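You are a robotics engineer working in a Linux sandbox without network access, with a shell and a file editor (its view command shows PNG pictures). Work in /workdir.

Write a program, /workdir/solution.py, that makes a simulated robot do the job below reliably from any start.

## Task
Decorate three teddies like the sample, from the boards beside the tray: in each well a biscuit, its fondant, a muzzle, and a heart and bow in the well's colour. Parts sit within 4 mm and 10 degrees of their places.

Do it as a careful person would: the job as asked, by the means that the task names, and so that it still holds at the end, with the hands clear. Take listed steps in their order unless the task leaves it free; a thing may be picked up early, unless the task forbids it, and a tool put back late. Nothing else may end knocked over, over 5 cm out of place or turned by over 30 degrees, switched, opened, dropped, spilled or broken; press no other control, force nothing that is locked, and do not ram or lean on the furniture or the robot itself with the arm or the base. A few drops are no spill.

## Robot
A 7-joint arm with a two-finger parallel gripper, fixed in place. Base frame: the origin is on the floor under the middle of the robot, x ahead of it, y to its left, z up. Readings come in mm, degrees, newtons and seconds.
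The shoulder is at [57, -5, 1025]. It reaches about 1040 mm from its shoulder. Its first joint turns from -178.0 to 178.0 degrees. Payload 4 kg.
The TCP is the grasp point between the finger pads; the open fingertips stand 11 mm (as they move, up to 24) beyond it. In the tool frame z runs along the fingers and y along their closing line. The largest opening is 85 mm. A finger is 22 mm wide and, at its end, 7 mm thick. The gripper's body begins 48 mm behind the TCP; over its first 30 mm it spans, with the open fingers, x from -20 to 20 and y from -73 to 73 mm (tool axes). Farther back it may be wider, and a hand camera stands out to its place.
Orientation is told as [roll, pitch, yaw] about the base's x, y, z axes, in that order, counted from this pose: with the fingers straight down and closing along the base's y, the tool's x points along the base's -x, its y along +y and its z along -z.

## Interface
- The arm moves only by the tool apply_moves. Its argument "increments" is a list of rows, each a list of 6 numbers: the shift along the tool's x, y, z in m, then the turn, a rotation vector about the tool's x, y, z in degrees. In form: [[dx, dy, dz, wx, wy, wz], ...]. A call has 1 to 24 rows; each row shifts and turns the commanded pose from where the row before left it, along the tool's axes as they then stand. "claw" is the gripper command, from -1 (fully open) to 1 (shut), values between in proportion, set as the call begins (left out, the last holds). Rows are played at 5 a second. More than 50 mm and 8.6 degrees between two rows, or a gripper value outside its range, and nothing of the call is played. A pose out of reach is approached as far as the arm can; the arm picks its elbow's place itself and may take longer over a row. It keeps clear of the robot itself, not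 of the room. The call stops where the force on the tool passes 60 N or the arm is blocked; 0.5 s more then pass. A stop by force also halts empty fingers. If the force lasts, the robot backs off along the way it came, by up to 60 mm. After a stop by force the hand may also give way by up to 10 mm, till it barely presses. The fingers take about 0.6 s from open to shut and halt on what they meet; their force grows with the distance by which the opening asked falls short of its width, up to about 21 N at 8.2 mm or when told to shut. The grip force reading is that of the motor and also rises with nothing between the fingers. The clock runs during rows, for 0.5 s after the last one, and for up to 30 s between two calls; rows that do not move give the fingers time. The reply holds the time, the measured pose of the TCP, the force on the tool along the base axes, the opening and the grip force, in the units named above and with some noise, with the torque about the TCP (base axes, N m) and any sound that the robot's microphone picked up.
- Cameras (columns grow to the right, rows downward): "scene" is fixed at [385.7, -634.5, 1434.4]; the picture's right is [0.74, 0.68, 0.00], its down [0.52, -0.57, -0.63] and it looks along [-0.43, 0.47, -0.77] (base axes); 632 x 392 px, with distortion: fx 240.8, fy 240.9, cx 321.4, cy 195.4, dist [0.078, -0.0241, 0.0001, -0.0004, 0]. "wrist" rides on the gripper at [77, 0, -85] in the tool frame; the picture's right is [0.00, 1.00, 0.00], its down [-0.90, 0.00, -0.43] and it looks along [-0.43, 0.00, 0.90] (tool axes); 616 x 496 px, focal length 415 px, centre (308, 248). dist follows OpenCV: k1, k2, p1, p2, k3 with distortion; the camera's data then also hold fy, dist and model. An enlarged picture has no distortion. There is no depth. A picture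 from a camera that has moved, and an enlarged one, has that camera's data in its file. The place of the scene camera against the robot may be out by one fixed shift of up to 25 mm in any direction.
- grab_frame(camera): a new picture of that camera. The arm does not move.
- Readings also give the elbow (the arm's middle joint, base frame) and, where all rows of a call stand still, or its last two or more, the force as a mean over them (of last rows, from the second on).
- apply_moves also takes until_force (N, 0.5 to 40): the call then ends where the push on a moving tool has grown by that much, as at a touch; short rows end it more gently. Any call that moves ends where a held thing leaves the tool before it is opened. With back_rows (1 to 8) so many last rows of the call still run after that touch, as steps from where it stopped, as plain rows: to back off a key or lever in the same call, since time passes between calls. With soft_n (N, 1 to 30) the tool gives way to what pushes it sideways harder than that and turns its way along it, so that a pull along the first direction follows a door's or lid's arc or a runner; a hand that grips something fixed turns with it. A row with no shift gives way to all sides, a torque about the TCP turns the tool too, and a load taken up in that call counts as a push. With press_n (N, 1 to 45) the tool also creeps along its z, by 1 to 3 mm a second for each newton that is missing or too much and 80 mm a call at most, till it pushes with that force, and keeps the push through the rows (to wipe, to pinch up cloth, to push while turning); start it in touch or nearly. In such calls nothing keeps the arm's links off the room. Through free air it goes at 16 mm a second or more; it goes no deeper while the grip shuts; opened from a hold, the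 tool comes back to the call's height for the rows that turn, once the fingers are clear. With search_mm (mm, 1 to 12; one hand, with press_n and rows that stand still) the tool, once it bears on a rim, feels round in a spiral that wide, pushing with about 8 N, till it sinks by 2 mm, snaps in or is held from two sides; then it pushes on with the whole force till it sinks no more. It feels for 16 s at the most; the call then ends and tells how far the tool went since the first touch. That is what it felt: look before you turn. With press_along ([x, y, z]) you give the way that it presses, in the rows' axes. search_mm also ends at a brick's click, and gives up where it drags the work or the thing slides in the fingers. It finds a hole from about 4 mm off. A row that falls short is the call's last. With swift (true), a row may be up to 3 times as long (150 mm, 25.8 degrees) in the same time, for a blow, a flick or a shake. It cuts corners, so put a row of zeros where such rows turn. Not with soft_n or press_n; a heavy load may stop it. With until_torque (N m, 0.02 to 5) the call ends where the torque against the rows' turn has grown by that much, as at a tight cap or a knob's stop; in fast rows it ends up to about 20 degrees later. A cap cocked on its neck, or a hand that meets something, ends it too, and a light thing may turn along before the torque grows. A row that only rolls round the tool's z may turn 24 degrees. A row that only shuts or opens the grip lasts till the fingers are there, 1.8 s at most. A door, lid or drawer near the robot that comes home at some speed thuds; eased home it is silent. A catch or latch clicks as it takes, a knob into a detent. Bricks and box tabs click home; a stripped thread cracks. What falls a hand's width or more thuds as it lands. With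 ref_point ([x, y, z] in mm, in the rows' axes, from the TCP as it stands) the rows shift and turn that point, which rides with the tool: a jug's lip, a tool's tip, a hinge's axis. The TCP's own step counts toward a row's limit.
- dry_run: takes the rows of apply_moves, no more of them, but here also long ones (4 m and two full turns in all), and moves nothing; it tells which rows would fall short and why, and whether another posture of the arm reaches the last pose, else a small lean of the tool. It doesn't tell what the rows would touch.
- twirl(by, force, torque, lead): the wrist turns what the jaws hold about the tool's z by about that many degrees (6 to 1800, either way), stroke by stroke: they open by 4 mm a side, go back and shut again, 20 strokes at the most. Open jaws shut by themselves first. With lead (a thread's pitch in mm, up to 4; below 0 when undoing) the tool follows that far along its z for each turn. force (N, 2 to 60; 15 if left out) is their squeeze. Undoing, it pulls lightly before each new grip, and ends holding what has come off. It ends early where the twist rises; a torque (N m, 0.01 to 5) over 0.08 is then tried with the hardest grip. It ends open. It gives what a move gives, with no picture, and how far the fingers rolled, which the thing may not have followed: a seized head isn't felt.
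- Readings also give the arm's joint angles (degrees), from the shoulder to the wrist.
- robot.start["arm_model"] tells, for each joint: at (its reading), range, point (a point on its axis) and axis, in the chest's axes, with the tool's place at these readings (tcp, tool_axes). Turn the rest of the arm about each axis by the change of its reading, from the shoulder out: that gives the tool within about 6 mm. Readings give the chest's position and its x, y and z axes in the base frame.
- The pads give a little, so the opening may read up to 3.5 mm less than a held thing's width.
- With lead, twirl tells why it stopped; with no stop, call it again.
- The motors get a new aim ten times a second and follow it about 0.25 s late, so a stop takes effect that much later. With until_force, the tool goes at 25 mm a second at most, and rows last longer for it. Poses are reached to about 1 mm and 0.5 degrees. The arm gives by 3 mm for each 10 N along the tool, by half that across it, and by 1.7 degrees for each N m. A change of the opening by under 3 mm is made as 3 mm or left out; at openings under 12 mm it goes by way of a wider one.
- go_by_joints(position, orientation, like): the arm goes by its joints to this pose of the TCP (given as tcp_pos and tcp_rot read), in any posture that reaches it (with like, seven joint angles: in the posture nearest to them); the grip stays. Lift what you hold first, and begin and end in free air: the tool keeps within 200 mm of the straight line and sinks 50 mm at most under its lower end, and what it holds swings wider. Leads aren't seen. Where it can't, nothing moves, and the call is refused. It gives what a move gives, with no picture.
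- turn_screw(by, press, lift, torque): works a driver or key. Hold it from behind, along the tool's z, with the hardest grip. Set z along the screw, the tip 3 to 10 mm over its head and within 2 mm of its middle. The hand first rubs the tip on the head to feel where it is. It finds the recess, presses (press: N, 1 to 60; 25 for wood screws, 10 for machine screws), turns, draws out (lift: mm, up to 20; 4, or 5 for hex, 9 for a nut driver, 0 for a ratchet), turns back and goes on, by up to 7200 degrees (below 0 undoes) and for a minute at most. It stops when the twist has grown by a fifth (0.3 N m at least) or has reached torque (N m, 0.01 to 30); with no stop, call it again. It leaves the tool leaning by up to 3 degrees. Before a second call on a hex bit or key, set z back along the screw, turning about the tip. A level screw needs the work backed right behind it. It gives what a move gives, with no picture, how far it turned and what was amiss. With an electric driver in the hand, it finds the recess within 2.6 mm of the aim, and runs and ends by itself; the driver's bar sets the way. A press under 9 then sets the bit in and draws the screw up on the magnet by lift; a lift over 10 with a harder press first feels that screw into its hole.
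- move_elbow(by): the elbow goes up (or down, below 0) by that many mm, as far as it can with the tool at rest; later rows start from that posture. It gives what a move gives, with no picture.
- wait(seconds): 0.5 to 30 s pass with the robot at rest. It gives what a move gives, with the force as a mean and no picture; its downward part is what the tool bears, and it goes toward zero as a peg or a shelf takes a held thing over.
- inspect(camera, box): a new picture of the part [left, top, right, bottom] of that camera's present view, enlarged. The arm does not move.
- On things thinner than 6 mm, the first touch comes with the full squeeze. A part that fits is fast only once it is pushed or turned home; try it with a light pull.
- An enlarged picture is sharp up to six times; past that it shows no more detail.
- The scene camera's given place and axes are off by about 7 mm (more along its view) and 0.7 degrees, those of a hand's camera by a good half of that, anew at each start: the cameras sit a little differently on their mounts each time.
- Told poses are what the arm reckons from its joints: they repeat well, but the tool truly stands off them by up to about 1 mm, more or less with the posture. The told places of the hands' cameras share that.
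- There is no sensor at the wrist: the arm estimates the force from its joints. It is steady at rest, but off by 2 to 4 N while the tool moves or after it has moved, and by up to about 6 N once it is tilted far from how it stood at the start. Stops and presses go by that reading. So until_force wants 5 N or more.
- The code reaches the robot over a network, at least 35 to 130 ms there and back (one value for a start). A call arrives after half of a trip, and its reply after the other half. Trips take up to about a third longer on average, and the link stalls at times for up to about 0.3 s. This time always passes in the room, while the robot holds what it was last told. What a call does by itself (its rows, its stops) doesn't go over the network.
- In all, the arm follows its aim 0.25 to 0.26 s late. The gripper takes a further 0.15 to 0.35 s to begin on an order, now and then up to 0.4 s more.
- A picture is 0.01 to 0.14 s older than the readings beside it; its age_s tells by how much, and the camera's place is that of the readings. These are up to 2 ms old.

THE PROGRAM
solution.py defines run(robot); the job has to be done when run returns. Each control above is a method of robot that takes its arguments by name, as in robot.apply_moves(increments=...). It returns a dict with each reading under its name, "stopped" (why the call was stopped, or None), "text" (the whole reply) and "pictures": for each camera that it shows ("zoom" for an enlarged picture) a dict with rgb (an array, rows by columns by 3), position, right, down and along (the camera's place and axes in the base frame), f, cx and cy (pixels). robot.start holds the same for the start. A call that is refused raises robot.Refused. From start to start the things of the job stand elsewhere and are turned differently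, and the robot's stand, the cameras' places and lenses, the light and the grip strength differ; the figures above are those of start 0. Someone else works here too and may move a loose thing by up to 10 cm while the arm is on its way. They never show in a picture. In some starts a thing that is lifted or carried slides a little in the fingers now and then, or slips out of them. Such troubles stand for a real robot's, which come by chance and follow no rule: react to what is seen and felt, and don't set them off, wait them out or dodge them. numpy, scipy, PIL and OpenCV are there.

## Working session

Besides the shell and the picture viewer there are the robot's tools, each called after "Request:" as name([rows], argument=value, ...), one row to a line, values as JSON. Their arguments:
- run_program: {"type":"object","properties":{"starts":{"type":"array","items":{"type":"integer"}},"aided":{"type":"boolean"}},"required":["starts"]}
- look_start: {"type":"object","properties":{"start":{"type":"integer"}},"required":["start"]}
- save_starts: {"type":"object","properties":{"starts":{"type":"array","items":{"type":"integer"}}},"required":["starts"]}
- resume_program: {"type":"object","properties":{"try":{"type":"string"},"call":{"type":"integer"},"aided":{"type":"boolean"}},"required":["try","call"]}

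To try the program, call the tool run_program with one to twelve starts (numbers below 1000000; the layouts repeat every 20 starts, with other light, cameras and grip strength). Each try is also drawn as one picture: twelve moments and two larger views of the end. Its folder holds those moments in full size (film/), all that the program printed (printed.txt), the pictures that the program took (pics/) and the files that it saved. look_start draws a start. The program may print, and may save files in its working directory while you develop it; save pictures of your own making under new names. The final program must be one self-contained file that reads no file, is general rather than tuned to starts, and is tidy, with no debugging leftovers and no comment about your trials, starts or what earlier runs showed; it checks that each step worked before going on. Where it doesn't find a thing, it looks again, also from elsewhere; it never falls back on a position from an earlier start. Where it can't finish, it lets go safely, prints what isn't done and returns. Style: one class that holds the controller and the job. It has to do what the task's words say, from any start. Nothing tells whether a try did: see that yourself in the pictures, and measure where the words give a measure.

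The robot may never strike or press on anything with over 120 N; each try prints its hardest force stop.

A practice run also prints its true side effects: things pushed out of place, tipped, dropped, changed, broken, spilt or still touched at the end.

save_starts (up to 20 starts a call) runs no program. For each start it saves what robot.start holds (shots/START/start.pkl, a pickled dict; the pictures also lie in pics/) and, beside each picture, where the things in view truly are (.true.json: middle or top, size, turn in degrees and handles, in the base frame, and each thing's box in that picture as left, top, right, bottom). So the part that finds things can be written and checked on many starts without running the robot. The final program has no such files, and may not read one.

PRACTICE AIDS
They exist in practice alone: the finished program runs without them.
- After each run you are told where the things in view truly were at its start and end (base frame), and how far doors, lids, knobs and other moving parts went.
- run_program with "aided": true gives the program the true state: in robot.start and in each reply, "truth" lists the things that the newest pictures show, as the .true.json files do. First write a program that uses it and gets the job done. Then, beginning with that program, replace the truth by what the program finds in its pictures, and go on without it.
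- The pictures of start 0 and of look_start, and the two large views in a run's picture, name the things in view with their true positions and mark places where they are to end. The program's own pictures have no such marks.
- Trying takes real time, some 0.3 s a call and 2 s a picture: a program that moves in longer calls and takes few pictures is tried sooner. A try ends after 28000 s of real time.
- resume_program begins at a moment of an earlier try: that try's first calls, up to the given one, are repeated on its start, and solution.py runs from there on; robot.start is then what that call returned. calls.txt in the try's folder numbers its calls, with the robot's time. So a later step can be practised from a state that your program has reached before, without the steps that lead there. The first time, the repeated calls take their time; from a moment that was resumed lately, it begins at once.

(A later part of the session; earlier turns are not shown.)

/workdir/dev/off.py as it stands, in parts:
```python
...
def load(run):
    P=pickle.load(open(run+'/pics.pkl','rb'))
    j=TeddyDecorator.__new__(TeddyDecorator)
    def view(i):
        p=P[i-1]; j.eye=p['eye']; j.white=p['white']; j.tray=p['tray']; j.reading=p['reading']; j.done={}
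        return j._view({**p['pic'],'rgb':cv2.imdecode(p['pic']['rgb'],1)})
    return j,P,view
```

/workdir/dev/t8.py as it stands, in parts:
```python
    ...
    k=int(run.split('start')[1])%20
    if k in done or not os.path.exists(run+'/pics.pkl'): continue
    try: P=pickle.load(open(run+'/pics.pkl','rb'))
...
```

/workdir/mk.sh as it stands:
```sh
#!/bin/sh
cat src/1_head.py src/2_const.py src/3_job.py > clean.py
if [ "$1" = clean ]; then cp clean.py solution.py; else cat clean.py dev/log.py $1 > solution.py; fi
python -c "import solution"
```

```bash
cd /workdir && sed -n 420,880p src/3_job.py
```

```text
            return apply(pose, points + state[10] * normals), normals @ pose[:3, :3].T

        def misses(values):
            edge, eye = placed(values), nudge(state[4:10])
            return np.concatenate([self._misses(view, *edge, pixels, eye)[clear & sharp]
                                   for view, (pixels, clear, sharp) in zip(views, edges)]
                                  + [prior * state])

        for reach in reaches:
            edges = [self._edges(view, *placed(state[free]), reach,
                                 lambda colours: (colours[..., :2] * tints[:, None]).sum(-1))
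                     for view in views]
            fit = least_squares(misses, state[free], loss='cauchy', f_scale=reach / 3)
            state[free] = fit.x
            self.eye = nudge(state[4:10])
        visible = sum(clear.sum() for _, clear, _ in edges)
        agree = (abs(fit.fun[:-len(state)]) < 0.8).sum()
        return SimpleNamespace(pose=frame(state[:3], state[3]), edges=visible,
                               match=agree / max(visible, 1))

    # ------------------------------------------------------------------ finding the parts

    def _survey(self):
        """Notes the parts on the boards, and looks further until the sample is read."""
        for station in BOARDS:
            self._scan(apply(self.tray, (*station, 0)))
        for station in STATIONS[::-1] * 2:
            if any(self._read_sample(heart) for heart in self.stock.pop(('heart', 'yellow'))):
                return
            self._scan(apply(self.tray, (*station, 0)))
        raise RuntimeError('the sample cannot be read')

    def _read_sample(self, heart):
        """Measures where the teddy with this yellow heart wears its decorations."""
        fondant = PARTS['fondant']
        stands = self._stands(PARTS['heart'], heart @ frame((0, 15, 0)))
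        views = [self._look(stand, FULL_OPEN) for stand in stands]
        body = self._locate(views, fondant, fondant.colour, heart, 30)
        if body is None:
            return False
        top = frame(body.pose[:3, 3] + (0, 0, fondant.height), yaw_of(body.pose))
        for part in DECORATIONS:
            colour = part.colour or 'yellow'
            worn = self._locate(views, part, colour, top, 30)
            if worn is None:
                return False
            level = frame((*worn.pose[:2, 3], top[2, 3]), yaw_of(worn.pose))
            pose = self._fit(views[:1], part, colour, level, FLAT).pose
            self.layout[part.name] = np.linalg.inv(top) @ turned_like(part, pose, yaw_of(top))
        return True

    def _scan(self, point, wanted=None):
        """Looks down on a point and notes the loose parts round it: all that lie flat, or the
        wanted ones however they lie."""
        view = self._look_down(point, FULL_OPEN)
        around = frame((point[0], point[1], self.tray[2, 3] + PEG_HEIGHT))
        everything = [(part, colour) for part in PARTS.values()
                      for colour in ([part.colour] if part.colour else WELLS)]
        for part, colour in wanted or everything + [(PARTS['heart'], 'yellow')]:
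            known = self.stock.setdefault((part.name, colour), [])
            poses = self._spot(view, part, colour, around, 230)
            if wanted and not part.large:
                poses += self._spot(view, ON_EDGE[part.name], colour, around, 130)
            for pose in poses:
                if (self._is_loose(view, part, colour, pose)
                        and all(gap(pose, other) > 8 for other in known)):
                    known.append(turned_like(part, pose, yaw_of(self.tray)))

    def _is_loose(self, view, part, colour, pose):
        """False for what belongs to the sample on its yellow card or to a finished place."""
        _, colours, _ = self._top_view(view, pose, 30, 2)
        if colour != 'yellow' and likeness(colours, 'yellow').mean() > 0.12:
            return False
        return all(gap(pose, self._place(well, part)) > 7
                   for well, name in self.done if name == part.name)

    def _find(self, part, colour, last_seen):
        """Measures the nearest loose part of a kind, searching ever wider when none is known."""
        wanted = [(part, colour)]
        if last_seen is not None:
            self._scan(last_seen[:3, 3], wanted)
        origin = self.tray if last_seen is None else last_seen
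        for count, station in enumerate((None,) + STATIONS):
            if count == 1:
                self._look_for_tray(self.tray[2, 3])
            if station:
                self._scan(apply(self.tray, (*station, 0)), wanted)
            known = self.stock.setdefault((part.name, colour), [])
            known.sort(key=lambda pose: gap(pose, origin))
            while known:
                seen = self._measure(part, colour, known.pop(0), 110)
                if seen is not None:
                    known[:] = [pose for pose in known if gap(pose, seen.pose) > part.radius]
                    return seen
        return None

    def _measure(self, part, colour, guess, radius):
        """How the part nearest to a guess lies, from two close views, or None."""
        opening = part.grips[0].width + 20
        for _ in range(4):
            above = self._look(self._stands(part, guess)[0], opening)
            last = self.tray
            if self._is_on_tray(guess) and self._track_tray(above) > 10:
                guess = self.tray @ np.linalg.inv(last) @ guess
                continue
            poses = [pose for pose in self._spot(above, part, colour, guess, radius)
                     if self._is_loose(above, part, colour, pose)]
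            if not part.large and all(gap(pose, guess) > 15 for pose in poses):
                standing = self._standing(above, ON_EDGE[part.name], colour, guess)
                if standing is not None:
                    return standing
            if not poses:
                return None
            pose = min(poses, key=partial(gap, guess))
            pose = turned_like(part, pose, yaw_of(self.tray))
            moved = gap(pose, guess) > 15 or abs(wrap(yaw_of(pose) - yaw_of(guess))) > 25
            guess = pose
            if moved:
                continue
            plain = not (part.large or part.dots)
            close_up = self._zoom(above, guess) if plain else None
            views = [above, self._look(self._stands(part, guess)[1], opening)]
            seen = self._locate(views, part, colour, guess, 15)
            if seen is None:
                continue
            face_up = seen.dots >= len(part.dots)
            if not face_up and (part.large or seen.match < 0.85):
                return None
            pose = turned_like(part, self._levelled(views, seen), yaw_of(self.tray))
            if plain and not self._is_on_peg(pose):
                face_up = self._rim_shade(close_up, seen) > ROUNDED_RIM
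            return altered(seen, pose=pose, face_up=face_up)
        return None

    def _standing(self, view, bar, colour, guess):
        """A decoration that stands on its edge near a guess, seen from above, or None."""
        ground = frame((*guess[:2, 3], self.tray[2, 3]))
        for pose in self._spot(view, bar, colour, ground, 20):
            rise = self._depths(self._relief(bar, pose), apply(pose, bar.points)[None]).min()
            seen = self._fit([view], bar, colour, raised(pose, rise), FLAT)
            if seen.match > 0.85 and self._is_loose(view, bar, colour, pose):
                return altered(seen, face_up=False)
        return None

    def _rim_shade(self, close_up, seen):
        """How much the light changes towards a part's edge.  Its top is rounded there, while
        its underside is flat right up to the edge."""
        part, pose = seen.part, self._fit([close_up], seen.part, seen.colour, seen.pose, FLAT).pose
        rim, pixels, clear, sharp = self._part_edges(close_up, part, seen.colour, pose, 1.5)
        inward = (self._project(close_up, apply(pose, rim - part.normals))
                  - self._project(close_up, apply(pose, rim)))
        depths = np.array([0.3, 0.4, 0.5, 1.4, 1.6, 1.8])[:, None]
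        light = sample(close_up.colour, pixels[:, None] + depths * inward[:, None])[..., 2]
        change = abs(light[:, :3].mean(1) - light[:, 3:].mean(1))
        far_side = clear & sharp & (rim[:, 2] == part.walls[1])
        return np.median(change[far_side]) if far_side.sum() > 8 else np.inf

    def _levelled(self, views, seen):
        """A sharper pose for a part that lies flat at the height of its peg or of its place."""
        part, pose = seen.part, seen.pose
        on_tray = self._is_on_tray(pose)
        level = self.tray[2, 3] + (part.level if on_tray else PEG_HEIGHT)
        slack = 4.5 if on_tray and not part.large else 2.2
        if abs(pose[2, 3] - level) + np.sin(np.radians(tilt_of(pose))) * part.radius > slack:
            return pose
        flat = frame((*pose[:2, 3], level), yaw_of(pose))
        return self._fit(views, part, seen.colour, flat, FLAT, (2, 1.5)).pose

    def _stands(self, part, pose):
        """Two viewpoints for a part: from straight above, and from just over its grip."""
        turn = np.clip(wrap(yaw_of(pose) - yaw_of(self.tray)), -45, 45)
        height = max(pose[2, 3] + 30, self.tray[2, 3] + 30)
        over = frame((*pose[:2, 3], height), yaw_of(self.tray) + turn)
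        tool = min((grip_pose(over, part.grips[0], 0, -90, lean)
                    for lean in sorted(range(-30, 31, 3), key=abs)), key=self._overreach)
        return tool @ frame((-55, 0, -35)), tool

    def _locate(self, views, part, colour, guess, radius):
        """The full pose of the part that two views show near a guess, or None."""
        rays = []
        for view in views:
            poses = self._spot(view, part, colour, guess, radius)
            if not poses:
                return None
            pose = min(poses, key=lambda other: gap(other, guess))
            origin = (view.mount @ self.eye)[:3, 3]
            rays.append((origin, apply(pose, (0, 0, part.walls[1])) - origin))
        (first, out), (second, back) = rays
        runs = np.linalg.lstsq(np.c_[out, -back], second - first, rcond=None)[0]
        top = (first + runs[0] * out + second + runs[1] * back) / 2
        pose = frame(top - (0, 0, part.walls[1]), yaw_of(pose))
        level = self._fit(views, part, colour, pose, FLAT + (2,))
        leaning = self._fit(views, part, colour, level.pose, range(6))
        sag = np.sin(np.radians(tilt_of(leaning.pose))) * part.radius
        best = leaning if sag > (1.8 if part.large else 3) else level
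        on_table = abs(best.pose[2, 3] - self.tray[2, 3] - 5) < 20
        return best if best.match > 0.65 and on_table else None

    def _spot(self, view, part, colour, around, radius):
        """Rough poses of the things in a view that have the part's outline and colour."""
        step, turn = (1.0, 6) if part.large else (0.6, 10)
        plane = frame(around[:3, 3] + (0, 0, part.walls[1]))
        points, colours, clear = self._top_view(view, plane, radius + part.radius + 3, step)
        alike = (clear * likeness(colours, colour)).astype(np.float32)
        half = int(part.radius / step) + 2
        rows, columns = np.nonzero(cv2.blur(alike, (half, half))[half:-half, half:-half] > 0.4)
        if not len(rows):
            return []
        crop = np.s_[rows.min():rows.max() + 2 * half + 1, columns.min():columns.max() + 2 * half + 1]
        points, alike, grain = points[crop], alike[crop], edge_field(colours[crop], clear[crop], step)
        yaws = np.arange(0, part.period or 1, turn)
        scores = [cv2.matchTemplate(alike, body, cv2.TM_CCORR) * cv2.matchTemplate(grain, rim, cv2.TM_CCORR)
                  for body, rim in (stencils(part, yaw, step, half) for yaw in yaws)]
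        best, which = np.max(scores, axis=0), np.argmax(scores, axis=0)
        poses = []
        while best.max() > 0.5 and len(poses) < 8:
            row, column = np.unravel_index(best.argmax(), best.shape)
            x, y, _ = points[row + half, column + half]
            poses.append(frame((x, y, around[2, 3]), yaws[which[row, column]]))
            cv2.circle(best, (int(column), int(row)), int(part.radius / step), 0, -1)
        return poses

    def _fit(self, views, part, colour, pose, free, reaches=(3, 2, 1.5)):
        """Fits a part's silhouette and dark dots in the views, changing only the free axes.
        The edges' bias and how much a grip has narrowed the part are found along with them."""
        free = [axis for axis in free if axis != 5 or part.period] + [6, 7]
        change = np.zeros(8)
        shape = part

        def narrowed(points):
            return np.reshape(points, (-1, 3)) * (1 - change[7] / part.radius, 1, 1)

        def misses(values):
            change[free] = values
            moved = pose @ nudge(change[:6])
            terms = [self._misses(view, apply(moved, narrowed(rim) + change[6] * part.normals),
                                  part.normals @ moved[:3, :3].T, pixels)[clear & sharp]
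                     for view, rim, pixels, clear, sharp in edges]
            for view, dot, pixel in dots:
                point = apply(moved, narrowed(dot)[0])
                scale = np.linalg.norm(point - view.mount[:3, 3]) / view.focal
                terms += [(self._project(view, point) - pixel) * scale] * 12
            return np.concatenate(terms + [0.02 * values, values[-2:]])

        for reach in reaches:
            edges = [(view, *self._part_edges(view, shape, colour, pose, reach)) for view in views]
            dots = [(view, dot, self._dot(view, pose @ frame(dot), reach))
                    for view in views for dot in shape.dots]
            dots = [dot for dot in dots if dot[2] is not None]
            fit = least_squares(misses, np.zeros(len(free)), loss='cauchy', f_scale=reach / 4)
            change[free] = fit.x
            pose = pose @ nudge(change[:6])
            shape = altered(part, points=narrowed(shape.points), dots=narrowed(shape.dots))
        visible = sum(clear.sum() for *_, clear, _ in edges)
        used = sum((clear & sharp).sum() for *_, clear, sharp in edges)
        match = (abs(fit.fun[:used]) < 0.8).sum() / max(visible, 0.4 * len(views) * len(part.points))
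        share = np.ptp(shape.points[:, 0]) / np.ptp(part.points[:, 0])
        return SimpleNamespace(part=part, colour=colour, pose=pose, face_up=True, dots=len(dots),
                               match=match if 0.8 < share < 1.1 else 0, share=share)

    def _part_edges(self, view, part, colour, pose, reach):
        """The outline as the camera sees it past the part's walls, and the edges found near it."""
        camera = apply(np.linalg.inv(pose), (view.mount @ self.eye)[:3, 3])
        facing = ((camera - part.points) * part.normals).sum(1) > 0
        rim = part.points + np.where(facing, *part.walls)[:, None] * (0, 0, 1)
        face = apply(pose, part.points - 2 * part.normals + (0, 0, part.height))
        colours, clear = self._colours(view, face[None])
        inside = colours[clear & (likeness(colours, colour) > 0.3)]
        own = np.median(inside, axis=0) if len(inside) else np.r_[COLOURS[colour], -0.5]

        def closeness(samples):
            return -np.minimum(np.linalg.norm((samples - own) * (1, 1, 0.08), axis=-1), 0.4)

        return (rim, *self._edges(view, apply(pose, rim), part.normals @ pose[:3, :3].T, reach, closeness))

    def _dot(self, view, place, reach):
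        """The pixel of a small dark dot (an eye or a nose) near a place, or None."""
        points, colours, clear = self._top_view(view, place, reach + 4, 0.25)
        light = np.ascontiguousarray(colours[..., 2])
        disc = cv2.getStructuringElement(cv2.MORPH_ELLIPSE, (23, 23))
        dark = cv2.GaussianBlur(cv2.morphologyEx(light, cv2.MORPH_BLACKHAT, disc) * clear, (0, 0), 2.5)
        near = np.linalg.norm(points - place[:3, 3], axis=-1) < reach
        peak = np.unravel_index((dark * near).argmax(), dark.shape)
        if dark[peak] < 0.25:
            return None
        close = np.linalg.norm(points - points[peak], axis=-1) < 2.5
        weight = np.maximum(dark - 0.5 * dark[peak], 0) * close
        return self._project(view, np.tensordot(weight, points, 2) / weight.sum())

    # ------------------------------------------------------------------ the hand camera

    def _look_down(self, point, opening=None):
        """A view from high above a point.  Up there the elbow is set upright again."""
        camera = frame((point[0], point[1], self.tray[2, 3] + SCAN_HEIGHT),
                       yaw_of(self.tray) - 90, CAMERA_LEAN)
        stand = camera @ DOWN @ frame(np.negative(CAMERA))
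        self._move(stand, opening=opening)
        if abs(self.reading['joint angles'][2]) > 40:
            self._swing(stand)
        return self._look()

    def _look(self, stand=None, opening=None):
        if stand is not None:
            self._move(stand, opening=opening)
        return self._view(self.robot.grab_frame(camera='wrist')['pictures']['wrist'])

    def _zoom(self, view, pose):
        """An enlarged view of what lies at a pose in the present view."""
        size = np.array(view.clear.shape[::-1])
        middle = np.clip(self._project(view, pose[:3, 3]), size / 10, size - size / 10)
        box = np.r_[middle - size / 10, middle + size / 10].astype(int).tolist()
        return self._view(self.robot.inspect(camera='wrist', box=box)['pictures']['zoom'])

    def _view(self, picture):
        """A picture as log colours, with its camera and a mask of what the fingers leave clear."""
        mount = frame(picture['position'])
        axes = np.transpose([picture['right'], picture['down'], picture['along']])
        mount[:3, :3] = Rotation.from_matrix(axes).as_matrix()
        logs = np.log(cv2.GaussianBlur(picture['rgb'].astype(np.float32), (0, 0), 0.8) + 4)
        red, green, blue = np.moveaxis(logs, -1, 0)
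        view = SimpleNamespace(mount=mount, focal=picture['f'], centre=(picture['cx'], picture['cy']),
                               colour=np.dstack([red - green, blue - green, logs.mean(-1)]),
                               tool=tool_pose(self.reading), clear=np.zeros_like(red))
        view.clear[2:-2, 2:-2] = 1
        tip = (0, self.reading['width'] / 2, tip_length(self.reading['width']))
        for side, corners in itertools.product((-1, 1), (FINGER, LINKAGE)):
            view = self._masked(view, apply(view.tool, np.add(corners, tip) * (1, side, 1)))
        return view

    def _masked(self, view, corners):
        """The view without what a thing with these corners hides."""
        hull = cv2.convexHull(self._project(view, corners).astype(np.int32))
        return altered(view, clear=cv2.fillConvexPoly(view.clear.copy(), hull, 0))

    def _project(self, view, points, eye=None):
        camera = view.mount @ (self.eye if eye is None else eye)
        local = (points - camera[:3, 3]) @ camera[:3, :3]
        return local[..., :2] / np.maximum(local[..., 2:], 1) * view.focal + view.centre

    def _colours(self, view, points):
        """The colours at a grid of points, without the warm tint of shade, and where they show."""
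        pixels = self._project(view, points)
        colours = sample(view.colour, pixels) - self.white
        shade = np.clip(-0.5 - colours[..., 2:], 0, 1.2)
        return colours - shade * SHADE_TINT, sample(view.clear, pixels) > 0.99

    def _top_view(self, view, plane, radius, step):
        ticks = np.arange(-radius, radius + step / 2, step)
        points = apply(plane, np.dstack([*np.meshgrid(ticks, ticks), np.zeros((len(ticks),) * 2)]))
        return (points, *self._colours(view, points))

    def _edges(self, view, points, normals, reach, measure):
        """Along each normal, the pixel where a measure of the colour falls most steeply."""
        steps = np.linspace(-reach, reach, 41)
        colours, clear = self._colours(view, points[:, None] + steps[:, None] * normals[:, None])
        fall = -np.gradient(measure(colours), steps, axis=1)
        best = (fall * (1 - 0.4 * (steps / reach) ** 2)).argmax(1)
        peak = fall[np.arange(len(best)), best]
        weight = np.maximum(fall - 0.5 * peak[:, None], 0) * (abs(steps - steps[best, None]) < 1.2)
        offset = weight @ steps / (weight.sum(1) + 1e-9)
        return self._project(view, points + offset[:, None] * normals), clear.all(1), peak > 0.022

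    def _misses(self, view, points, normals, pixels, eye=None):
        """How far the found edge pixels lie across the outline, in mm."""
        here = self._project(view, points, eye)
        along = self._project(view, points + np.cross((0, 0, 1), normals), eye) - here
        miss = pixels - here
        return (miss[:, 0] * along[:, 1] - miss[:, 1] * along[:, 0]) / (along ** 2).sum(1)

    # ------------------------------------------------------------------ the arm

    def _overreach(self, tool):
        wrist = apply(tool, (0, 0, -self.hand_length))
        return max(0.0, np.linalg.norm(wrist - self.shoulder) - self.arm_length + 18)

    def _twist(self, tool):
        """About the angle that the last joint takes at a pose."""
        x, y, _ = tool[:3, 3] - self.shoulder
        return wrap(180 + yaw_of(tool @ DOWN) - np.degrees(np.arctan2(y, x)))

    def _rows(self, goal, step, ease):
        """Rows along a straight line, turning the way round that the last joint allows."""
        start, end = (Rotation.from_matrix((tool @ DOWN)[:3, :3]).as_euler('ZYX', degrees=True)
                      for tool in (self.aim, goal))
        joint = self.reading['joint angles'][-1]
        turn = self._twist(goal) - joint - wrap(self._twist(self.aim) - joint)
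        end[0] = start[0] + turn + wrap(end[0] - start[0] - turn)
        shift = goal[:3, 3] - self.aim[:3, 3]
        size = max(np.linalg.norm(shift) / step, np.linalg.norm(end - start) / 7.5)
        shares = np.linspace(0, 1, int(size * (1.6 if ease else 1)) + 2)
        if ease:
            shares = (1 - np.cos(np.pi * shares)) / 2
        poses = [frame(self.aim[:3, 3] + share * shift, *(start + share * (end - start)))
                 @ DOWN for share in shares]
        return [change_between(*pair) for pair in itertools.pairwise(poses)]

    def _play(self, rows, opening=None, **options):
        """Plays rows and keeps track of the commanded pose.  Tells whether all of them ran."""
        if opening is not None:
            self.opening = float(np.clip(opening, 0, FULL_OPEN))
            options['claw'] = 1 - 2 * self.opening / FULL_OPEN
        for first in range(0, len(rows), 24):
            batch = rows[first:first + 24]
            self.reading = self.robot.apply_moves(
                increments=[(row / (1000, 1000, 1000, 1, 1, 1)).tolist() for row in batch], **options)
            measured = tool_pose(self.reading)
            if self.reading['stopped'] or 'out of reach' in self.reading['text']:
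                self.slipped |= 'left the tool' in (self.reading['stopped'] or '')
                self.aim = measured
                return False
            for row in batch:
                self.aim = self.aim @ nudge(row)
            self.aim = measured @ nudge(np.clip(change_between(measured, self.aim), -SLACK, SLACK))
        return True

    def _move(self, goal, opening=None, step=45.0, careful=False):
        """Goes to a pose.  A careful move starts and ends softly and is given up after a slip."""
        for _ in range(2):
            if self._play(self._rows(goal, step, careful) + STILL * 2, opening):
                return
            if careful and self.slipped:
                return

    def _swing(self, goal):
        """Goes between two poses high over the table by the joints, ending with the elbow up."""
        x, y, _ = goal[:3, 3] - self.shoulder
        posture = [np.degrees(np.arctan2(y, x)), 30, 0, 90, 0, 45, self._twist(goal)]
        angles = Rotation.from_matrix((goal @ DOWN)[:3, :3]).as_euler('xyz', degrees=True)
        try:
            self.reading = self.robot.go_by_joints(
                position=goal[:3, 3].tolist(), orientation=angles.tolist(), like=posture)
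            self.aim = tool_pose(self.reading)
        except self.robot.Refused:
            self._move(goal)

    def _settle(self, goal):
        """Works off the last fraction of a millimetre."""
        for _ in range(3):
            error = goal[:3, 3] - self.reading['tcp_pos']
            if abs(error[2]) < 0.35 and abs(error).max() < 0.7:
                return
            self._play([change_between(self.aim, frame(0.8 * error) @ self.aim)])

    def _lower(self, goal, step=2.0):
        """Goes down slowly to a pose.  Tells whether the hand met something on the way."""
        if self._play(self._rows(goal, step, False), until_force=6):
            self._settle(goal)
            return False
        return True

    def _grip(self, opening):
        self._play(STILL * 4, opening)


def run(robot):
    TeddyDecorator(robot).run()
```

```bash
cd /workdir && cat dev/log.py dev/drop.py dev/digest.py; ls dev runs
```

```text
# ---------------- development logging
import pickle, time, traceback
np.set_printoptions(suppress=True, precision=1, linewidth=200)
TN={'biscuit':'bare teddy biscuit','fondant':'fondant teddy cover','heart':'tummy heart','bow':'sugar bow','muzzle':'sugar muzzle'}
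def ps(T): return None if T is None else '(%.1f %.1f %.1f y%.1f t%.1f)'%(*T[:3,3],yaw_of(T),tilt_of(T))
class Logged(TeddyDecorator):
    def __init__(s,robot):
        super().__init__(robot); s.lines=[]; s.truth=robot.start.get('truth',[]); s.pics=[]; s.ncall=0; s.notes=[]; s.tag=''
    def log(s,*a): s.lines.append('%4.0f c%d p%d '%(s.reading['clock'],s.ncall,len(s.pics))+' '.join(str(x) for x in a))
    def note(s,*a): s.log('!!',*a); s.notes.append(s.lines[-1])
    def tr(s,name,T):
        c=[t for t in s.truth if t['name']==TN.get(name,name)]
        if not c: return ''
        t=min(c,key=lambda t:np.linalg.norm(np.array(t['centre'][:2])-T[:2,3]))
        return 'true(%d %d z%d-%d y%d t%d)'%(*t['centre'][:2],*t['foot_top_z'],t['yaw'],t['tilt'])
    def _play(s,rows,opening=None,**o):
        ok=super()._play(rows,opening,**o); s.ncall+=(len(rows)+23)//24 if ok else 1; r=s.reading; s.truth=r.get('truth',s.truth)
        if not ok:
            why=r['stopped'] or 'reach'; why='SLIP' if 'left the' in why else 'touch' if 'changed by' in why else why[:70]
            (s.log if why=='touch' and s.tag=='cal' else s.note)('stop',why,r['tcp_pos'],r['width'])
        snd=[l for l in r['text'].splitlines() if 'sound' in l.lower() or 'heard' in l.lower()]
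        if snd: s.note(snd)
        return ok
    def _look(s,stand=None,opening=None):
        if stand is not None: s._move(stand,opening=opening)
        g=s.robot.grab_frame(camera='wrist'); s.ncall+=1; s.truth=g.get('truth',s.truth); p=g['pictures']['wrist']
        s.pics.append(dict(tag=s.tag,pic={**p,'rgb':cv2.imencode('.png',p['rgb'],[cv2.IMWRITE_PNG_COMPRESSION,1])[1]},reading={k:v for k,v in s.reading.items() if k in('tcp_pos','tcp_rot','width','joint angles','clock')},truth=s.truth,eye=s.eye,white=s.white,tray=s.tray,done=dict(s.done)))
        return s._view(p)
    def _calibrate(s):
        s.tag='cal'; super()._calibrate(); s.log('cal',change_between(np.eye(4),s.eye).round(2).tolist(),ps(s.tray),s.tr('teddy tray',s.tray),s.white)
    def _track_tray(s,view):
        d=super()._track_tray(view)
        if d>1.5: s.note('tray moved %.1f'%d,ps(s.tray),s.tr('teddy tray',s.tray))
        return d
    def _survey(s):
        s.tag='sample'; super()._survey(); s.log('layout',{k:ps(v) for k,v in s.layout.items()},{k:len(v) for k,v in s.stock.items()})
    def _scan(s,point,wanted=None):
        if wanted: s.tag='scan'
        super()._scan(point,wanted)
        if wanted: s.log('scan',np.round(point[:2]),[tuple(p[:2,3].round().astype(int).tolist()) for p in s.stock[wanted[0][0].name,wanted[0][1]]],s.tr(wanted[0][0].name,frame(point)))
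    def _locate(s,views,part,colour,guess,radius):
        f=super()._locate(views,part,colour,guess,radius)
        s.log('  locate',part.name,f and '%s m %.2f dots %d'%(ps(f.pose),f.match,f.dots)); return f
    def _measure(s,part,colour,guess,radius):
        s.tag=f'{part.name} {colour} '+('find' if radius>50 else 'check'); f=super()._measure(part,colour,guess,radius)
        well=None if radius>50 else s.well
        (s.note if f is None or not f.face_up else s.log)(' measure',part.name,well,ps(f and f.pose),s.tr(part.name,guess if f is None else f.pose),change_between(s._place(well,part),f.pose)[[0,1,5]] if f is not None and well is not None else '',
            '' if f is None else 'sh%.2f'%f.share+('' if f.face_up else ' DOWN' if f.part.flat else ' EDGE'))
        return f
    def _rim_shade(s,z,seen):
        r=super()._rim_shade(z,seen); s.log('  rim %s %s %.3f'%(seen.part.name,seen.colour,r),s.tr(seen.part.name,seen.pose)); s.pics[-1]['zoom']=(s.zoompic,seen.part.name,seen.colour,seen.pose); return r
    def _view(s,p):
        if p['f']>1000: s.ncall+=1; s.zoompic={**p,'rgb':cv2.imencode('.png',p['rgb'])[1]}
        return super()._view(p)
    def _turn_over(s,part,leans):
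        s.note('TURN',len(leans)); super()._turn_over(part,leans)
    def _swing(s,goal):
        q=s.reading['joint angles']; super()._swing(goal); s.ncall+=1; s.log('swing',np.round(q[:3]),np.round(s.reading['joint angles'][:3]),s.reading['stopped'] or '')
    def _choose_grip(s,part,pose,place,failed):
        i,tool=super()._choose_grip(part,pose,place,failed); s.cur=(part,pose,part.grips[i])
        s.log('  choose',i,'tilt %.0f overlap %.1f twist %.0f'%(tilt_of(tool@DOWN),overlap(*s.cur,tool),s._twist(tool))); return i,tool
    def _grip(s,o):
        closing=o<s.opening; super()._grip(o); r=s.reading
        if closing: s.log('  grip ask %.1f w %.1f F %.1f overlap %.1f'%(o,r['width'],r['gripper_force'],overlap(*s.cur,tool_pose(r))))
    def _pick(s,seen,place,failed):
        h=super()._pick(seen,place,failed)
        if h is None: s.note(' pick failed',seen.part.name,s.tr(seen.part.name,s.aim))
        return h
    def _seen_hold(s,view,seen,hold):
        h=super()._seen_hold(view,seen,hold); d=change_between(hold,h); part=seen.part
        (s.note if h is hold or abs(d[:2]).max()>2.5 else s.log)('  held',part.name,d[[0,1,2,5]],ps(view.tool@h),s.tr(part.name,view.tool@h),'w',s.reading['width']); return h
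    def _put(s,seen,*a):
        s.tag=f'{seen.part.name} {seen.colour} hover'; ok=super()._put(seen,*a)
        if not ok: s.note(' put failed',seen.part.name,s.tr(seen.part.name,s.aim))
        return ok
    def _fill(s,well,part):
        s.well=well; s.log('FILL',well,part.name); super()._fill(well,part)
        if (well,part.name) not in s.done: s.note('fill failed',well,part.name)
    def _inspect(s,well):
        s.tag='inspect'; before=set(s.done); super()._inspect(well)
        if before-set(s.done): s.note('reopened',before-set(s.done))
    def score(s):
        s._look_down(s.tray[:3,3],85); T=s.truth
        tr=[t for t in T if t['name']=='teddy tray']
        if not tr: return
        I=np.linalg.inv(frame([*tr[0]['centre'][:2],755],tr[0]['yaw'])); out=[]; worst=np.zeros(3)
        for k,y in dict(biscuit=0,fondant=0,muzzle=7,heart=-15.5,bow=22.5).items():
            for w in range(3):
                c=[(apply(I,[*t['centre'][:2],t['foot_top_z'][0]])-((w-1)*86,4+y,PARTS[k].level),t) for t in T if t['name']==TN[k]]
                if not c: out.append(f'{k[:3]}{w} unseen'); continue
                d,t=min(c,key=lambda x:np.linalg.norm(x[0]))
                e=(np.linalg.norm(d),abs(wrap(t['yaw']-tr[0]['yaw'],PARTS[k].period)) if PARTS[k].period else 0,t['tilt']); worst=np.maximum(worst,e)
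                s.log('score',k,w,d,e[1:])
                if e[0]>2.4 or e[1]>5 or e[2]>3: out.append('%s%d %.1f/%d/%d'%(k[:3],w,*e))
        print('worst',worst,' '.join(out))
def run(robot):
    j=Logged(robot); t0=time.process_time()
    try:
        j.run()
        if 'truth' in robot.start: j.score()
    except Exception: print(traceback.format_exc()[-900:])
    open('log.txt','w').write('\n'.join(j.lines)+'\n'); pickle.dump(j.pics,open('pics.pkl','wb'))
    print('cpu %.0f pics %d notes %d slips %d'%(time.process_time()-t0,len(j.pics),len(j.notes),sum('SLIP' in n for n in j.notes)))
class X(Logged):
    """Lets go of each part once, at a random point of its way, to exercise the recovery."""
    dropped=None
    def _fill(s,well,part):
        if s.dropped is None: s.dropped=set(); s.rng=np.random.default_rng(int(time.time()))
        s.key=(well,part.name); super()._fill(well,part)
    def _move(s,goal,opening=None,step=45.0,careful=False):
        if careful and step==25 and s.key not in s.dropped and s._holding():
            s.dropped.add(s.key); rows=s._rows(goal,step,True); k=int(s.rng.integers(1,len(rows)-2))
            if s._play(rows[:k]) :
                s._play(rows[k:k+4],s.opening+12); s.slipped=True; s.note('DROP',s.key)
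            return
        super()._move(goal,opening,step,careful)
Logged=X
import sys,re
for run in sys.argv[1:]:
    print('==',run); line=''
    for l in open(run+'/log.txt'):
        m=re.match(r'\s*\d+ c\d+ p(\d+) (.*)',l); p,t=m[1],m[2].strip()
        tru=re.search(r'true\(\S+ \S+ z(\d+)-\d+ y\S+ t(\d+)',t)
        if t.startswith('FILL'):
            if line.count(' ')>1 and re.search('[DSxU!?]',line.split(':',1)[1]): print(line)
            line=t[5:]+':'
        elif 'DROP' in t: line+=' D'
        elif 'SLIP' in t: line+=' S'
        elif 'stop touch' in t: line+=' T'
        elif '!! stop' in t: line+=' !'+t[8:30]
        elif 'measure' in t:
            e=re.search(r'measure \S+ \S+ (None|\(\S+ \S+ (\S+) y\S+ t(\S+)\))',t); d=re.search(r'\[(.*)\]',t)
            tr='(%d,t%s)'%(int(tru[1])-755,tru[2]) if tru else '()'
            if 'DOWN' in t or 'EDGE' in t: line+=f' p{p}{tr}'+t.split()[-1].lower()
            elif e[1]=='None': line+=f' ?p{p}{tr}'
            elif d: d=[float(x) for x in d[1].split()]; line+=' =%.1f/%d'%((d[0]**2+d[1]**2)**.5,d[2])+(tr if tru and int(tru[2])>2 else '')
            elif tr!='(7,t0)': line+=f' p{p}{tr}'+('~t%d'%float(e[3]) if abs(float(e[3])-int(tru[2]))>3 else '') if tru else f' p{p}()'
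        elif 'TURN' in t: line+=' U'+t[-1]
        elif t.startswith('choose'):
            w=t.split()
            if w[1]!='0' or float(w[5])<3.9: line+=f' g{w[1]}/{w[5]}'
        elif 'pick failed' in t: line+=' x'
        elif 'reopened' in t: line+=' !reopen'+''.join(re.findall(r"\d|'\w\w",t)).replace("'",'')
        elif 'tray moved' in t: line+=' !tray'+t.split()[3]
        elif 'fill failed' in t: line+=' !FAIL'
    print(line)
dev:
base.py
cal.pkl
cal2.pkl
crop.py
dent.py
digest.py
drop.py
explore1.py
explore2.py
explore3.py
explore4.py
explore5.py
explore6.py
explore7.py
explore8.py
geo.py
geo2.py
log.py
mont.py
off.py
outl.pkl
show.py
t1.py
t2.py
t3.py
t4.py
t5.py
t6.py
t7.py
t8.py
t9.py
v1.py
v2.py
x1.py
x19.npy
x2.py
x3.py
x4.py
x5.py

runs:
002_start1
003_start7
004_start7
005_start7
006_start7
007_start15
007_start19
008_start15
008_start19
009_start19
010_start7
011_start11
011_start15
011_start3
012_start0
012_start1
012_start10
012_start12
012_start2
012_start4
012_start5
012_start6
012_start8
012_start9
013_start5
014_start14
014_start2
014_start5
014_start9
015_start1
015_start3
015_start4
015_start5
015_start6
015_start7
015_start8
015_start9
016_start6
016_start7
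016_start9
017_start13
017_start9
018_start100
018_start101
018_start102
018_start103
018_start104
018_start105
018_start106
018_start107
018_start108
018_start109
018_start110
018_start111
019_start107
020_start102
020_start105
021_start101
021_start110
```

```bash
cd /workdir && ./mk.sh
```

```text
(no output)
```

Request:
run_program(starts=[105,107,108,112], aided=true)

```text
start 105: the program ran to its end; ended at 624 s after 455 calls; force stops 0; side effects: none; picture: runs/022_start105/film.png
truly, at the start (base frame, mm): teddy tray middle [536.0, 327.0, 754.0], turned -48.0 degrees; bare teddy biscuit middle [299.0, 609.0, 765.0], turned -49.0 degrees; fondant teddy cover middle [700.0, 188.0, 764.0], turned -37.0 degrees; sugar muzzle middle [279.0, 484.0, 764.0], turned -49.0 degrees; tummy heart middle [764.0, 38.0, 764.0], turned -37.0 degrees; sugar bow middle [650.0, 86.0, 765.0], turned -37.0 degrees; bare teddy biscuit middle [353.0, 547.0, 765.0], turned -49.0 degrees; fondant teddy cover middle [766.0, 139.0, 764.0], turned -37.0 degrees; sugar muzzle middle [309.0, 450.0, 764.0], turned -49.0 degrees; tummy heart middle [636.0, 134.0, 764.0], turned -37.0 degrees; sugar bow middle [714.0, 38.0, 765.0], turned -37.0 degrees; bare teddy biscuit middle [406.0, 485.0, 765.0], turned -49.0 degrees; fondant teddy cover middle [831.0, 90.0, 764.0], turned -37.0 degrees; sugar muzzle middle [338.0, 416.0, 764.0], turned -49.0 degrees; tummy heart middle [700.0, 86.0, 764.0], turned -37.0 degrees; sugar bow middle [778.0, -10.0, 764.0], turned -37.0 degrees
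truly, at the end (base frame, mm): teddy tray middle [536.0, 327.0, 754.0], turned -48.0 degrees; bare teddy biscuit middle [482.0, 395.0, 758.0], turned -48.0 degrees; fondant teddy cover middle [481.0, 394.0, 763.0], turned -48.0 degrees; sugar muzzle middle [486.0, 398.0, 767.0], turned -50.0 degrees; tummy heart middle [470.0, 384.0, 767.0], turned -49.0 degrees; sugar bow middle [499.0, 410.0, 767.0], turned -48.0 degrees; bare teddy biscuit middle [539.0, 330.0, 758.0], turned -48.0 degrees; fondant teddy cover middle [538.0, 330.0, 763.0], turned -48.0 degrees; sugar muzzle middle [543.0, 334.0, 767.0], turned -50.0 degrees; tummy heart middle [527.0, 319.0, 767.0], turned -50.0 degrees; sugar bow middle [555.0, 345.0, 767.0], turned -48.0 degrees; bare teddy biscuit middle [596.0, 266.0, 758.0], turned -49.0 degrees; fondant teddy cover middle [595.0, 266.0, 763.0], turned -49.0 degrees; sugar muzzle middle [600.0, 270.0, 767.0], turned -50.0 degrees; tummy heart middle [584.0, 256.0, 767.0], turned -46.0 degrees; sugar bow middle [612.0, 280.0, 767.0], turned -48.0 degrees
truly, parts that move: pink gift box lid turns from 0 (shut) to 125 (open) degrees: -0 at the start, -0 to -0 on the way, -0 at the end; kitchen scale tare button slides from 0 (shut) to 2 (open) mm: -0 at the start, -0 to -0 on the way, -0 at the end
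All three teddies are decorated.
worst [1.8 2.  0. ] 
cpu 41 pics 120 notes 9 slips 3

start 107: the program ran to its end; ended at 518 s after 378 calls; force stops 0; side effects: none; picture: runs/022_start107/film.png
truly, at the start (base frame, mm): teddy tray middle [525.0, 380.0, 754.0], turned -44.0 degrees; bare teddy biscuit middle [270.0, 639.0, 765.0], turned -49.0 degrees; fondant teddy cover middle [675.0, 214.0, 764.0], turned -39.0 degrees; tummy heart middle [735.0, 61.0, 764.0], turned -39.0 degrees; sugar bow middle [623.0, 113.0, 765.0], turned -39.0 degrees; bare teddy biscuit middle [324.0, 577.0, 765.0], turned -49.0 degrees; fondant teddy cover middle [739.0, 163.0, 764.0], turned -39.0 degrees; tummy heart middle [610.0, 161.0, 764.0], turned -39.0 degrees; sugar bow middle [685.0, 63.0, 765.0], turned -39.0 degrees; bare teddy biscuit middle [378.0, 515.0, 765.0], turned -49.0 degrees; fondant teddy cover middle [803.0, 111.0, 764.0], turned -39.0 degrees; tummy heart middle [672.0, 111.0, 764.0], turned -39.0 degrees; sugar bow middle [748.0, 13.0, 764.0], turned -39.0 degrees; drying board middle [707.0, 122.0, 756.0], turned -39.0 degrees
truly, at the end (base frame, mm): teddy tray middle [525.0, 380.0, 754.0], turned -44.0 degrees; bare teddy biscuit middle [466.0, 443.0, 758.0], turned -44.0 degrees; fondant teddy cover middle [466.0, 444.0, 763.0], turned -44.0 degrees; sugar muzzle middle [471.0, 448.0, 767.0], turned -51.0 degrees; tummy heart middle [455.0, 432.0, 767.0], turned -44.0 degrees; sugar bow middle [482.0, 459.0, 767.0], turned -44.0 degrees; bare teddy biscuit middle [528.0, 383.0, 758.0], turned -44.0 degrees; fondant teddy cover middle [528.0, 383.0, 763.0], turned -45.0 degrees; sugar muzzle middle [533.0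, 388.0, 767.0], turned -51.0 degrees; tummy heart middle [517.0, 372.0, 767.0], turned -46.0 degrees; sugar bow middle [544.0, 399.0, 767.0], turned -44.0 degrees; bare teddy biscuit middle [589.0, 324.0, 758.0], turned -44.0 degrees; fondant teddy cover middle [589.0, 323.0, 763.0], turned -44.0 degrees; sugar muzzle middle [594.0, 327.0, 767.0], turned -51.0 degrees; tummy heart middle [579.0, 312.0, 767.0], turned -45.0 degrees; sugar bow middle [605.0, 340.0, 767.0], turned -44.0 degrees
truly, parts that move: kitchen scale tare button slides from 0 (shut) to 2 (open) mm: -0 at the start, -0 to -0 on the way, -0 at the end
All three teddies are decorated.
worst [1.4 2.  0. ] 
cpu 35 pics 96 notes 0 slips 0

start 108: the program ran to its end; ended at 495 s after 378 calls; force stops 0; side effects: none; picture: runs/022_start108/film.png
truly, at the start (base frame, mm): teddy tray middle [552.0, 323.0, 754.0], turned -58.0 degrees; bare teddy biscuit middle [300.0, 614.0, 765.0], turned -51.0 degrees; fondant teddy cover middle [705.0, 179.0, 764.0], turned -38.0 degrees; sugar muzzle middle [277.0, 489.0, 764.0], turned -51.0 degrees; tummy heart middle [768.0, 27.0, 764.0], turned -38.0 degrees; sugar bow middle [654.0, 77.0, 765.0], turned -38.0 degrees; bare teddy biscuit middle [352.0, 550.0, 765.0], turned -51.0 degrees; fondant teddy cover middle [770.0, 129.0, 764.0], turned -38.0 degrees; sugar muzzle middle [306.0, 454.0, 764.0], turned -51.0 degrees; tummy heart middle [641.0, 125.0, 764.0], turned -38.0 degrees; sugar bow middle [718.0, 28.0, 765.0], turned -38.0 degrees; bare teddy biscuit middle [404.0, 487.0, 765.0], turned -51.0 degrees; fondant teddy cover middle [835.0, 79.0, 764.0], turned -38.0 degrees; sugar muzzle middle [335.0,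 419.0, 764.0], turned -51.0 degrees; tummy heart middle [704.0, 76.0, 764.0], turned -38.0 degrees; sugar bow middle [781.0, -21.0, 764.0], turned -38.0 degrees
truly, at the end (base frame, mm): teddy tray middle [552.0, 323.0, 754.0], turned -58.0 degrees; bare teddy biscuit middle [510.0, 397.0, 758.0], turned -58.0 degrees; fondant teddy cover middle [511.0, 398.0, 763.0], turned -58.0 degrees; sugar muzzle middle [516.0, 402.0, 767.0], turned -47.0 degrees; tummy heart middle [497.0, 389.0, 767.0], turned -60.0 degrees; sugar bow middle [530.0, 410.0, 767.0], turned -58.0 degrees; bare teddy biscuit middle [555.0, 325.0, 758.0], turned -58.0 degrees; fondant teddy cover middle [555.0, 325.0, 763.0], turned -58.0 degrees; sugar muzzle middle [561.0, 329.0, 767.0], turned -48.0 degrees; tummy heart middle [542.0, 317.0, 767.0], turned -60.0 degrees; sugar bow middle [575.0, 337.0, 767.0], turned -58.0 degrees; bare teddy biscuit middle [601.0, 253.0, 758.0], turned -59.0 degrees; fondant teddy cover middle [601.0, 253.0, 763.0], turned -59.0 degrees; sugar muzzle middle [607.0, 256.0, 767.0], turned -48.0 degrees; tummy heart middle [588.0, 245.0, 767.0], turned -60.0 degrees; sugar bow middle [620.0, 264.0, 767.0], turned -58.0 degrees
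truly, parts that move: pink gift box lid turns from 0 (shut) to 125 (open) degrees: -0 at the start, -0 to -0 on the way, -0 at the end; kitchen scale tare button slides from 0 (shut) to 2 (open) mm: -0 at the start, -0 to -0 on the way, -0 at the end
All three teddies are decorated.
worst [1.2 2.  0. ] 
cpu 34 pics 96 notes 0 slips 0

start 112: the program ran to its end; ended at 562 s after 414 calls; force stops 0; side effects: none; picture: runs/022_start112/film.png
truly, at the start (base frame, mm): teddy tray middle [447.0, 411.0, 754.0], turned -44.0 degrees; bare teddy biscuit middle [211.0, 691.0, 765.0], turned -43.0 degrees; fondant teddy cover middle [652.0, 258.0, 764.0], turned -48.0 degrees; tummy heart middle [687.0, 98.0, 764.0], turned -48.0 degrees; sugar bow middle [584.0, 166.0, 765.0], turned -48.0 degrees; bare teddy biscuit middle [271.0, 635.0, 765.0], turned -43.0 degrees; fondant teddy cover middle [707.0, 197.0, 764.0], turned -48.0 degrees; tummy heart middle [579.0, 216.0, 764.0], turned -48.0 degrees; sugar bow middle [638.0, 107.0, 765.0], turned -48.0 degrees; bare teddy biscuit middle [331.0, 579.0, 765.0], turned -43.0 degrees; fondant teddy cover middle [763.0, 136.0, 764.0], turned -48.0 degrees; tummy heart middle [633.0, 157.0, 764.0], turned -48.0 degrees; sugar bow middle [692.0, 48.0, 764.0], turned -48.0 degrees; drying board middle [669.0, 162.0, 756.0], turned -48.0 degrees
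truly, at the end (base frame, mm): teddy tray middle [447.0, 411.0, 754.0], turned -44.0 degrees; bare teddy biscuit middle [388.0, 473.0, 758.0], turned -44.0 degrees; fondant teddy cover middle [389.0, 473.0, 763.0], turned -44.0 degrees; sugar muzzle middle [393.0, 478.0, 767.0], turned -43.0 degrees; tummy heart middle [377.0, 462.0, 767.0], turned -46.0 degrees; sugar bow middle [404.0, 488.0, 767.0], turned -44.0 degrees; bare teddy biscuit middle [450.0, 414.0, 758.0], turned -44.0 degrees; fondant teddy cover middle [450.0, 414.0, 763.0], turned -44.0 degrees; sugar muzzle middle [454.0, 418.0, 767.0], turned -43.0 degrees; tummy heart middle [440.0, 402.0, 767.0], turned -47.0 degrees; sugar bow middle [466.0, 430.0, 767.0], turned -43.0 degrees; bare teddy biscuit middle [511.0, 353.0, 758.0], turned -46.0 degrees; fondant teddy cover middle [511.0, 354.0, 763.0], turned -45.0 degrees; sugar muzzle middle [516.0, 359.0, 767.0], turned -43.0 degrees; tummy heart middle [501.0, 343.0, 767.0], turned -48.0 degrees; sugar bow middle [527.0, 370.0, 767.0], turned -44.0 degrees
truly, parts that move: kitchen scale tare button slides from 0 (shut) to 2 (open) mm: -0 at the start, -0 to -0 on the way, -0 at the end
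All three teddies are decorated.
worst [1.9 4.  0. ] 
cpu 35 pics 104 notes 5 slips 2
```

```bash
cd /workdir && python dev/digest.py runs/022_* && grep -h " rim " runs/022_*/log.txt | awk '{print $5,$6,$7}' | sort | awk '{k=$1" "$2; a[k]=a[k]" "$3} END{for(k in a) print k, a[k]}'; grep -h '!!' runs/022_start105/log.txt runs/022_start112/log.txt
```

```text
== runs/022_start105
2 biscuit: S p19(4,t0) S x p22(4,t0) g1/5.0 =0.3/0
2 heart: p80(9,t0)down p85(9,t0)down S p90(-7,t22) g11/3.8 p93(9,t0)down p98(9,t0)
2 bow: =0.8/0
== runs/022_start107
2 bow: =0.4/0
== runs/022_start108
2 bow: =0.9/0
== runs/022_start112
0 biscuit: S p29(0,t8) =0.5/0
0 bow: S p84(0,t0) g2/4.9 =1.7/0
2 bow: =0.3/0
heart pink  0.041 0.046 0.113 0.159
bow green  0.205 0.209 0.226 0.236
bow pink  0.206 0.214 0.282 0.312 0.326
heart purple  0.090 0.111 0.115 0.153
heart green  0.025 0.025 0.027 0.036 0.068 0.100 0.152 0.153
bow purple  0.226 0.239 0.241 0.321
  85 c43 p16 !! stop SLIP [526.4, 357.6, 800.2] 36.4
  85 c43 p16 !!  put failed biscuit true(488 397 z759-765 y-51 t0)
  99 c54 p19 !! stop SLIP [494.1, 402.2, 800.5] 37.6
 104 c57 p19 !!  pick failed biscuit true(491 400 z759-765 y-54 t0)
 449 c311 p80 !!  measure heart 2 (583.1 255.1 764.5 y-49.4 t0.0) true(584 255 z764-769 y-49 t0) [ 0.1 -0.3 -0.8] sh1.00 DOWN
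 459 c322 p85 !!  measure heart None (583.0 255.2 764.5 y-49.5 t0.0) true(584 255 z764-769 y-49 t0)  sh1.00 DOWN
 470 c328 p85 !! stop SLIP [501.6, 263.2, 801.3] 14.4
 470 c328 p85 !!  put failed heart true(510 270 z748-761 y4 t21)
 507 c358 p93 !!  measure heart 2 (583.0 255.9 764.5 y-45.8 t0.0) true(584 256 z764-769 y-46 t0) [-0.2  0.2  2.8] sh1.00 DOWN
 146 c90 p26 !! stop SLIP [275.9, 619.4, 799.2] 38.1
 146 c90 p26 !!  put failed biscuit true(246 655 z755-769 y-47 t8)
 403 c283 p70 !!   held heart [ 0. -0.  0.  0.] (439.1 401.9 776.6 y-43.7 t0.2) true(440 402 z777-781 y-46 t0) w 17.7
 453 c324 p79 !! stop SLIP [542.8, 240.8, 799.3] 15.6
 453 c324 p79 !!  put failed bow true(561 210 z755-760 y-42 t0)
```

```bash
cd /workdir && cat > dev/zm.py <<'E'
import sys,pickle,cv2,numpy as np
sys.path.insert(0,'/workdir')
tiles=[]
sel=sys.argv[1]
for run in sys.argv[2:]:
    P=pickle.load(open(run+'/pics.pkl','rb'))
    for i,p in enumerate(P):
        if 'zoom' in p and p['zoom'][1]==sel:
            im=cv2.imdecode(p['zoom'][0]['rgb'],1)[...,::-1]
            h,w=im.shape[:2]
            im=cv2.resize(im,(308,248),interpolation=cv2.INTER_AREA).copy()
            cv2.putText(im,run[-3:]+' p%d'%(i+1),(3,14),0,0.5,(0,0,0),1)
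            tiles.append(im)
print(len(tiles),h,w)
while len(tiles)%5: tiles.append(np.zeros_like(tiles[0]))
cv2.imwrite('pics/zm.png',np.vstack([np.hstack(tiles[i:i+5]) for i in range(0,len(tiles),5)]))
E
python dev/zm.py heart runs/022_*; grep -h " rim heart" runs/022_*/log.txt
```

```text
16 496 616
 396 c268 p70   rim heart pink 0.041 true(470 384 z764-769 y-49 t0)
 423 c290 p75   rim heart purple 0.111 true(527 319 z764-769 y-50 t0)
 449 c311 p80   rim heart green 0.025 true(584 255 z764-769 y-49 t0)
 459 c322 p85   rim heart green 0.027 true(584 255 z764-769 y-49 t0)
 482 c339 p90   rim heart green 0.152 true(510 270 z748-761 y3 t22)
 507 c358 p93   rim heart green 0.025 true(584 256 z764-769 y-46 t0)
 517 c369 p98   rim heart green 0.036 true(584 256 z764-769 y-46 t0)
 358 c246 p64   rim heart pink 0.113 true(455 432 z764-769 y-44 t0)
 384 c267 p69   rim heart purple 0.090 true(517 372 z764-769 y-46 t0)
 410 c288 p74   rim heart green 0.100 true(579 312 z764-769 y-45 t0)
 346 c246 p64   rim heart pink 0.159 true(497 389 z764-769 y-60 t0)
 373 c270 p69   rim heart purple 0.153 true(542 317 z764-769 y-60 t0)
 400 c295 p74   rim heart green 0.153 true(588 245 z764-769 y-60 t0)
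 384 c268 p67   rim heart pink 0.046 true(377 462 z764-769 y-46 t0)
 412 c292 p72   rim heart purple 0.115 true(440 402 z764-769 y-47 t0)
 438 c313 p77   rim heart green 0.068 true(501 343 z764-769 y-48 t0)
```

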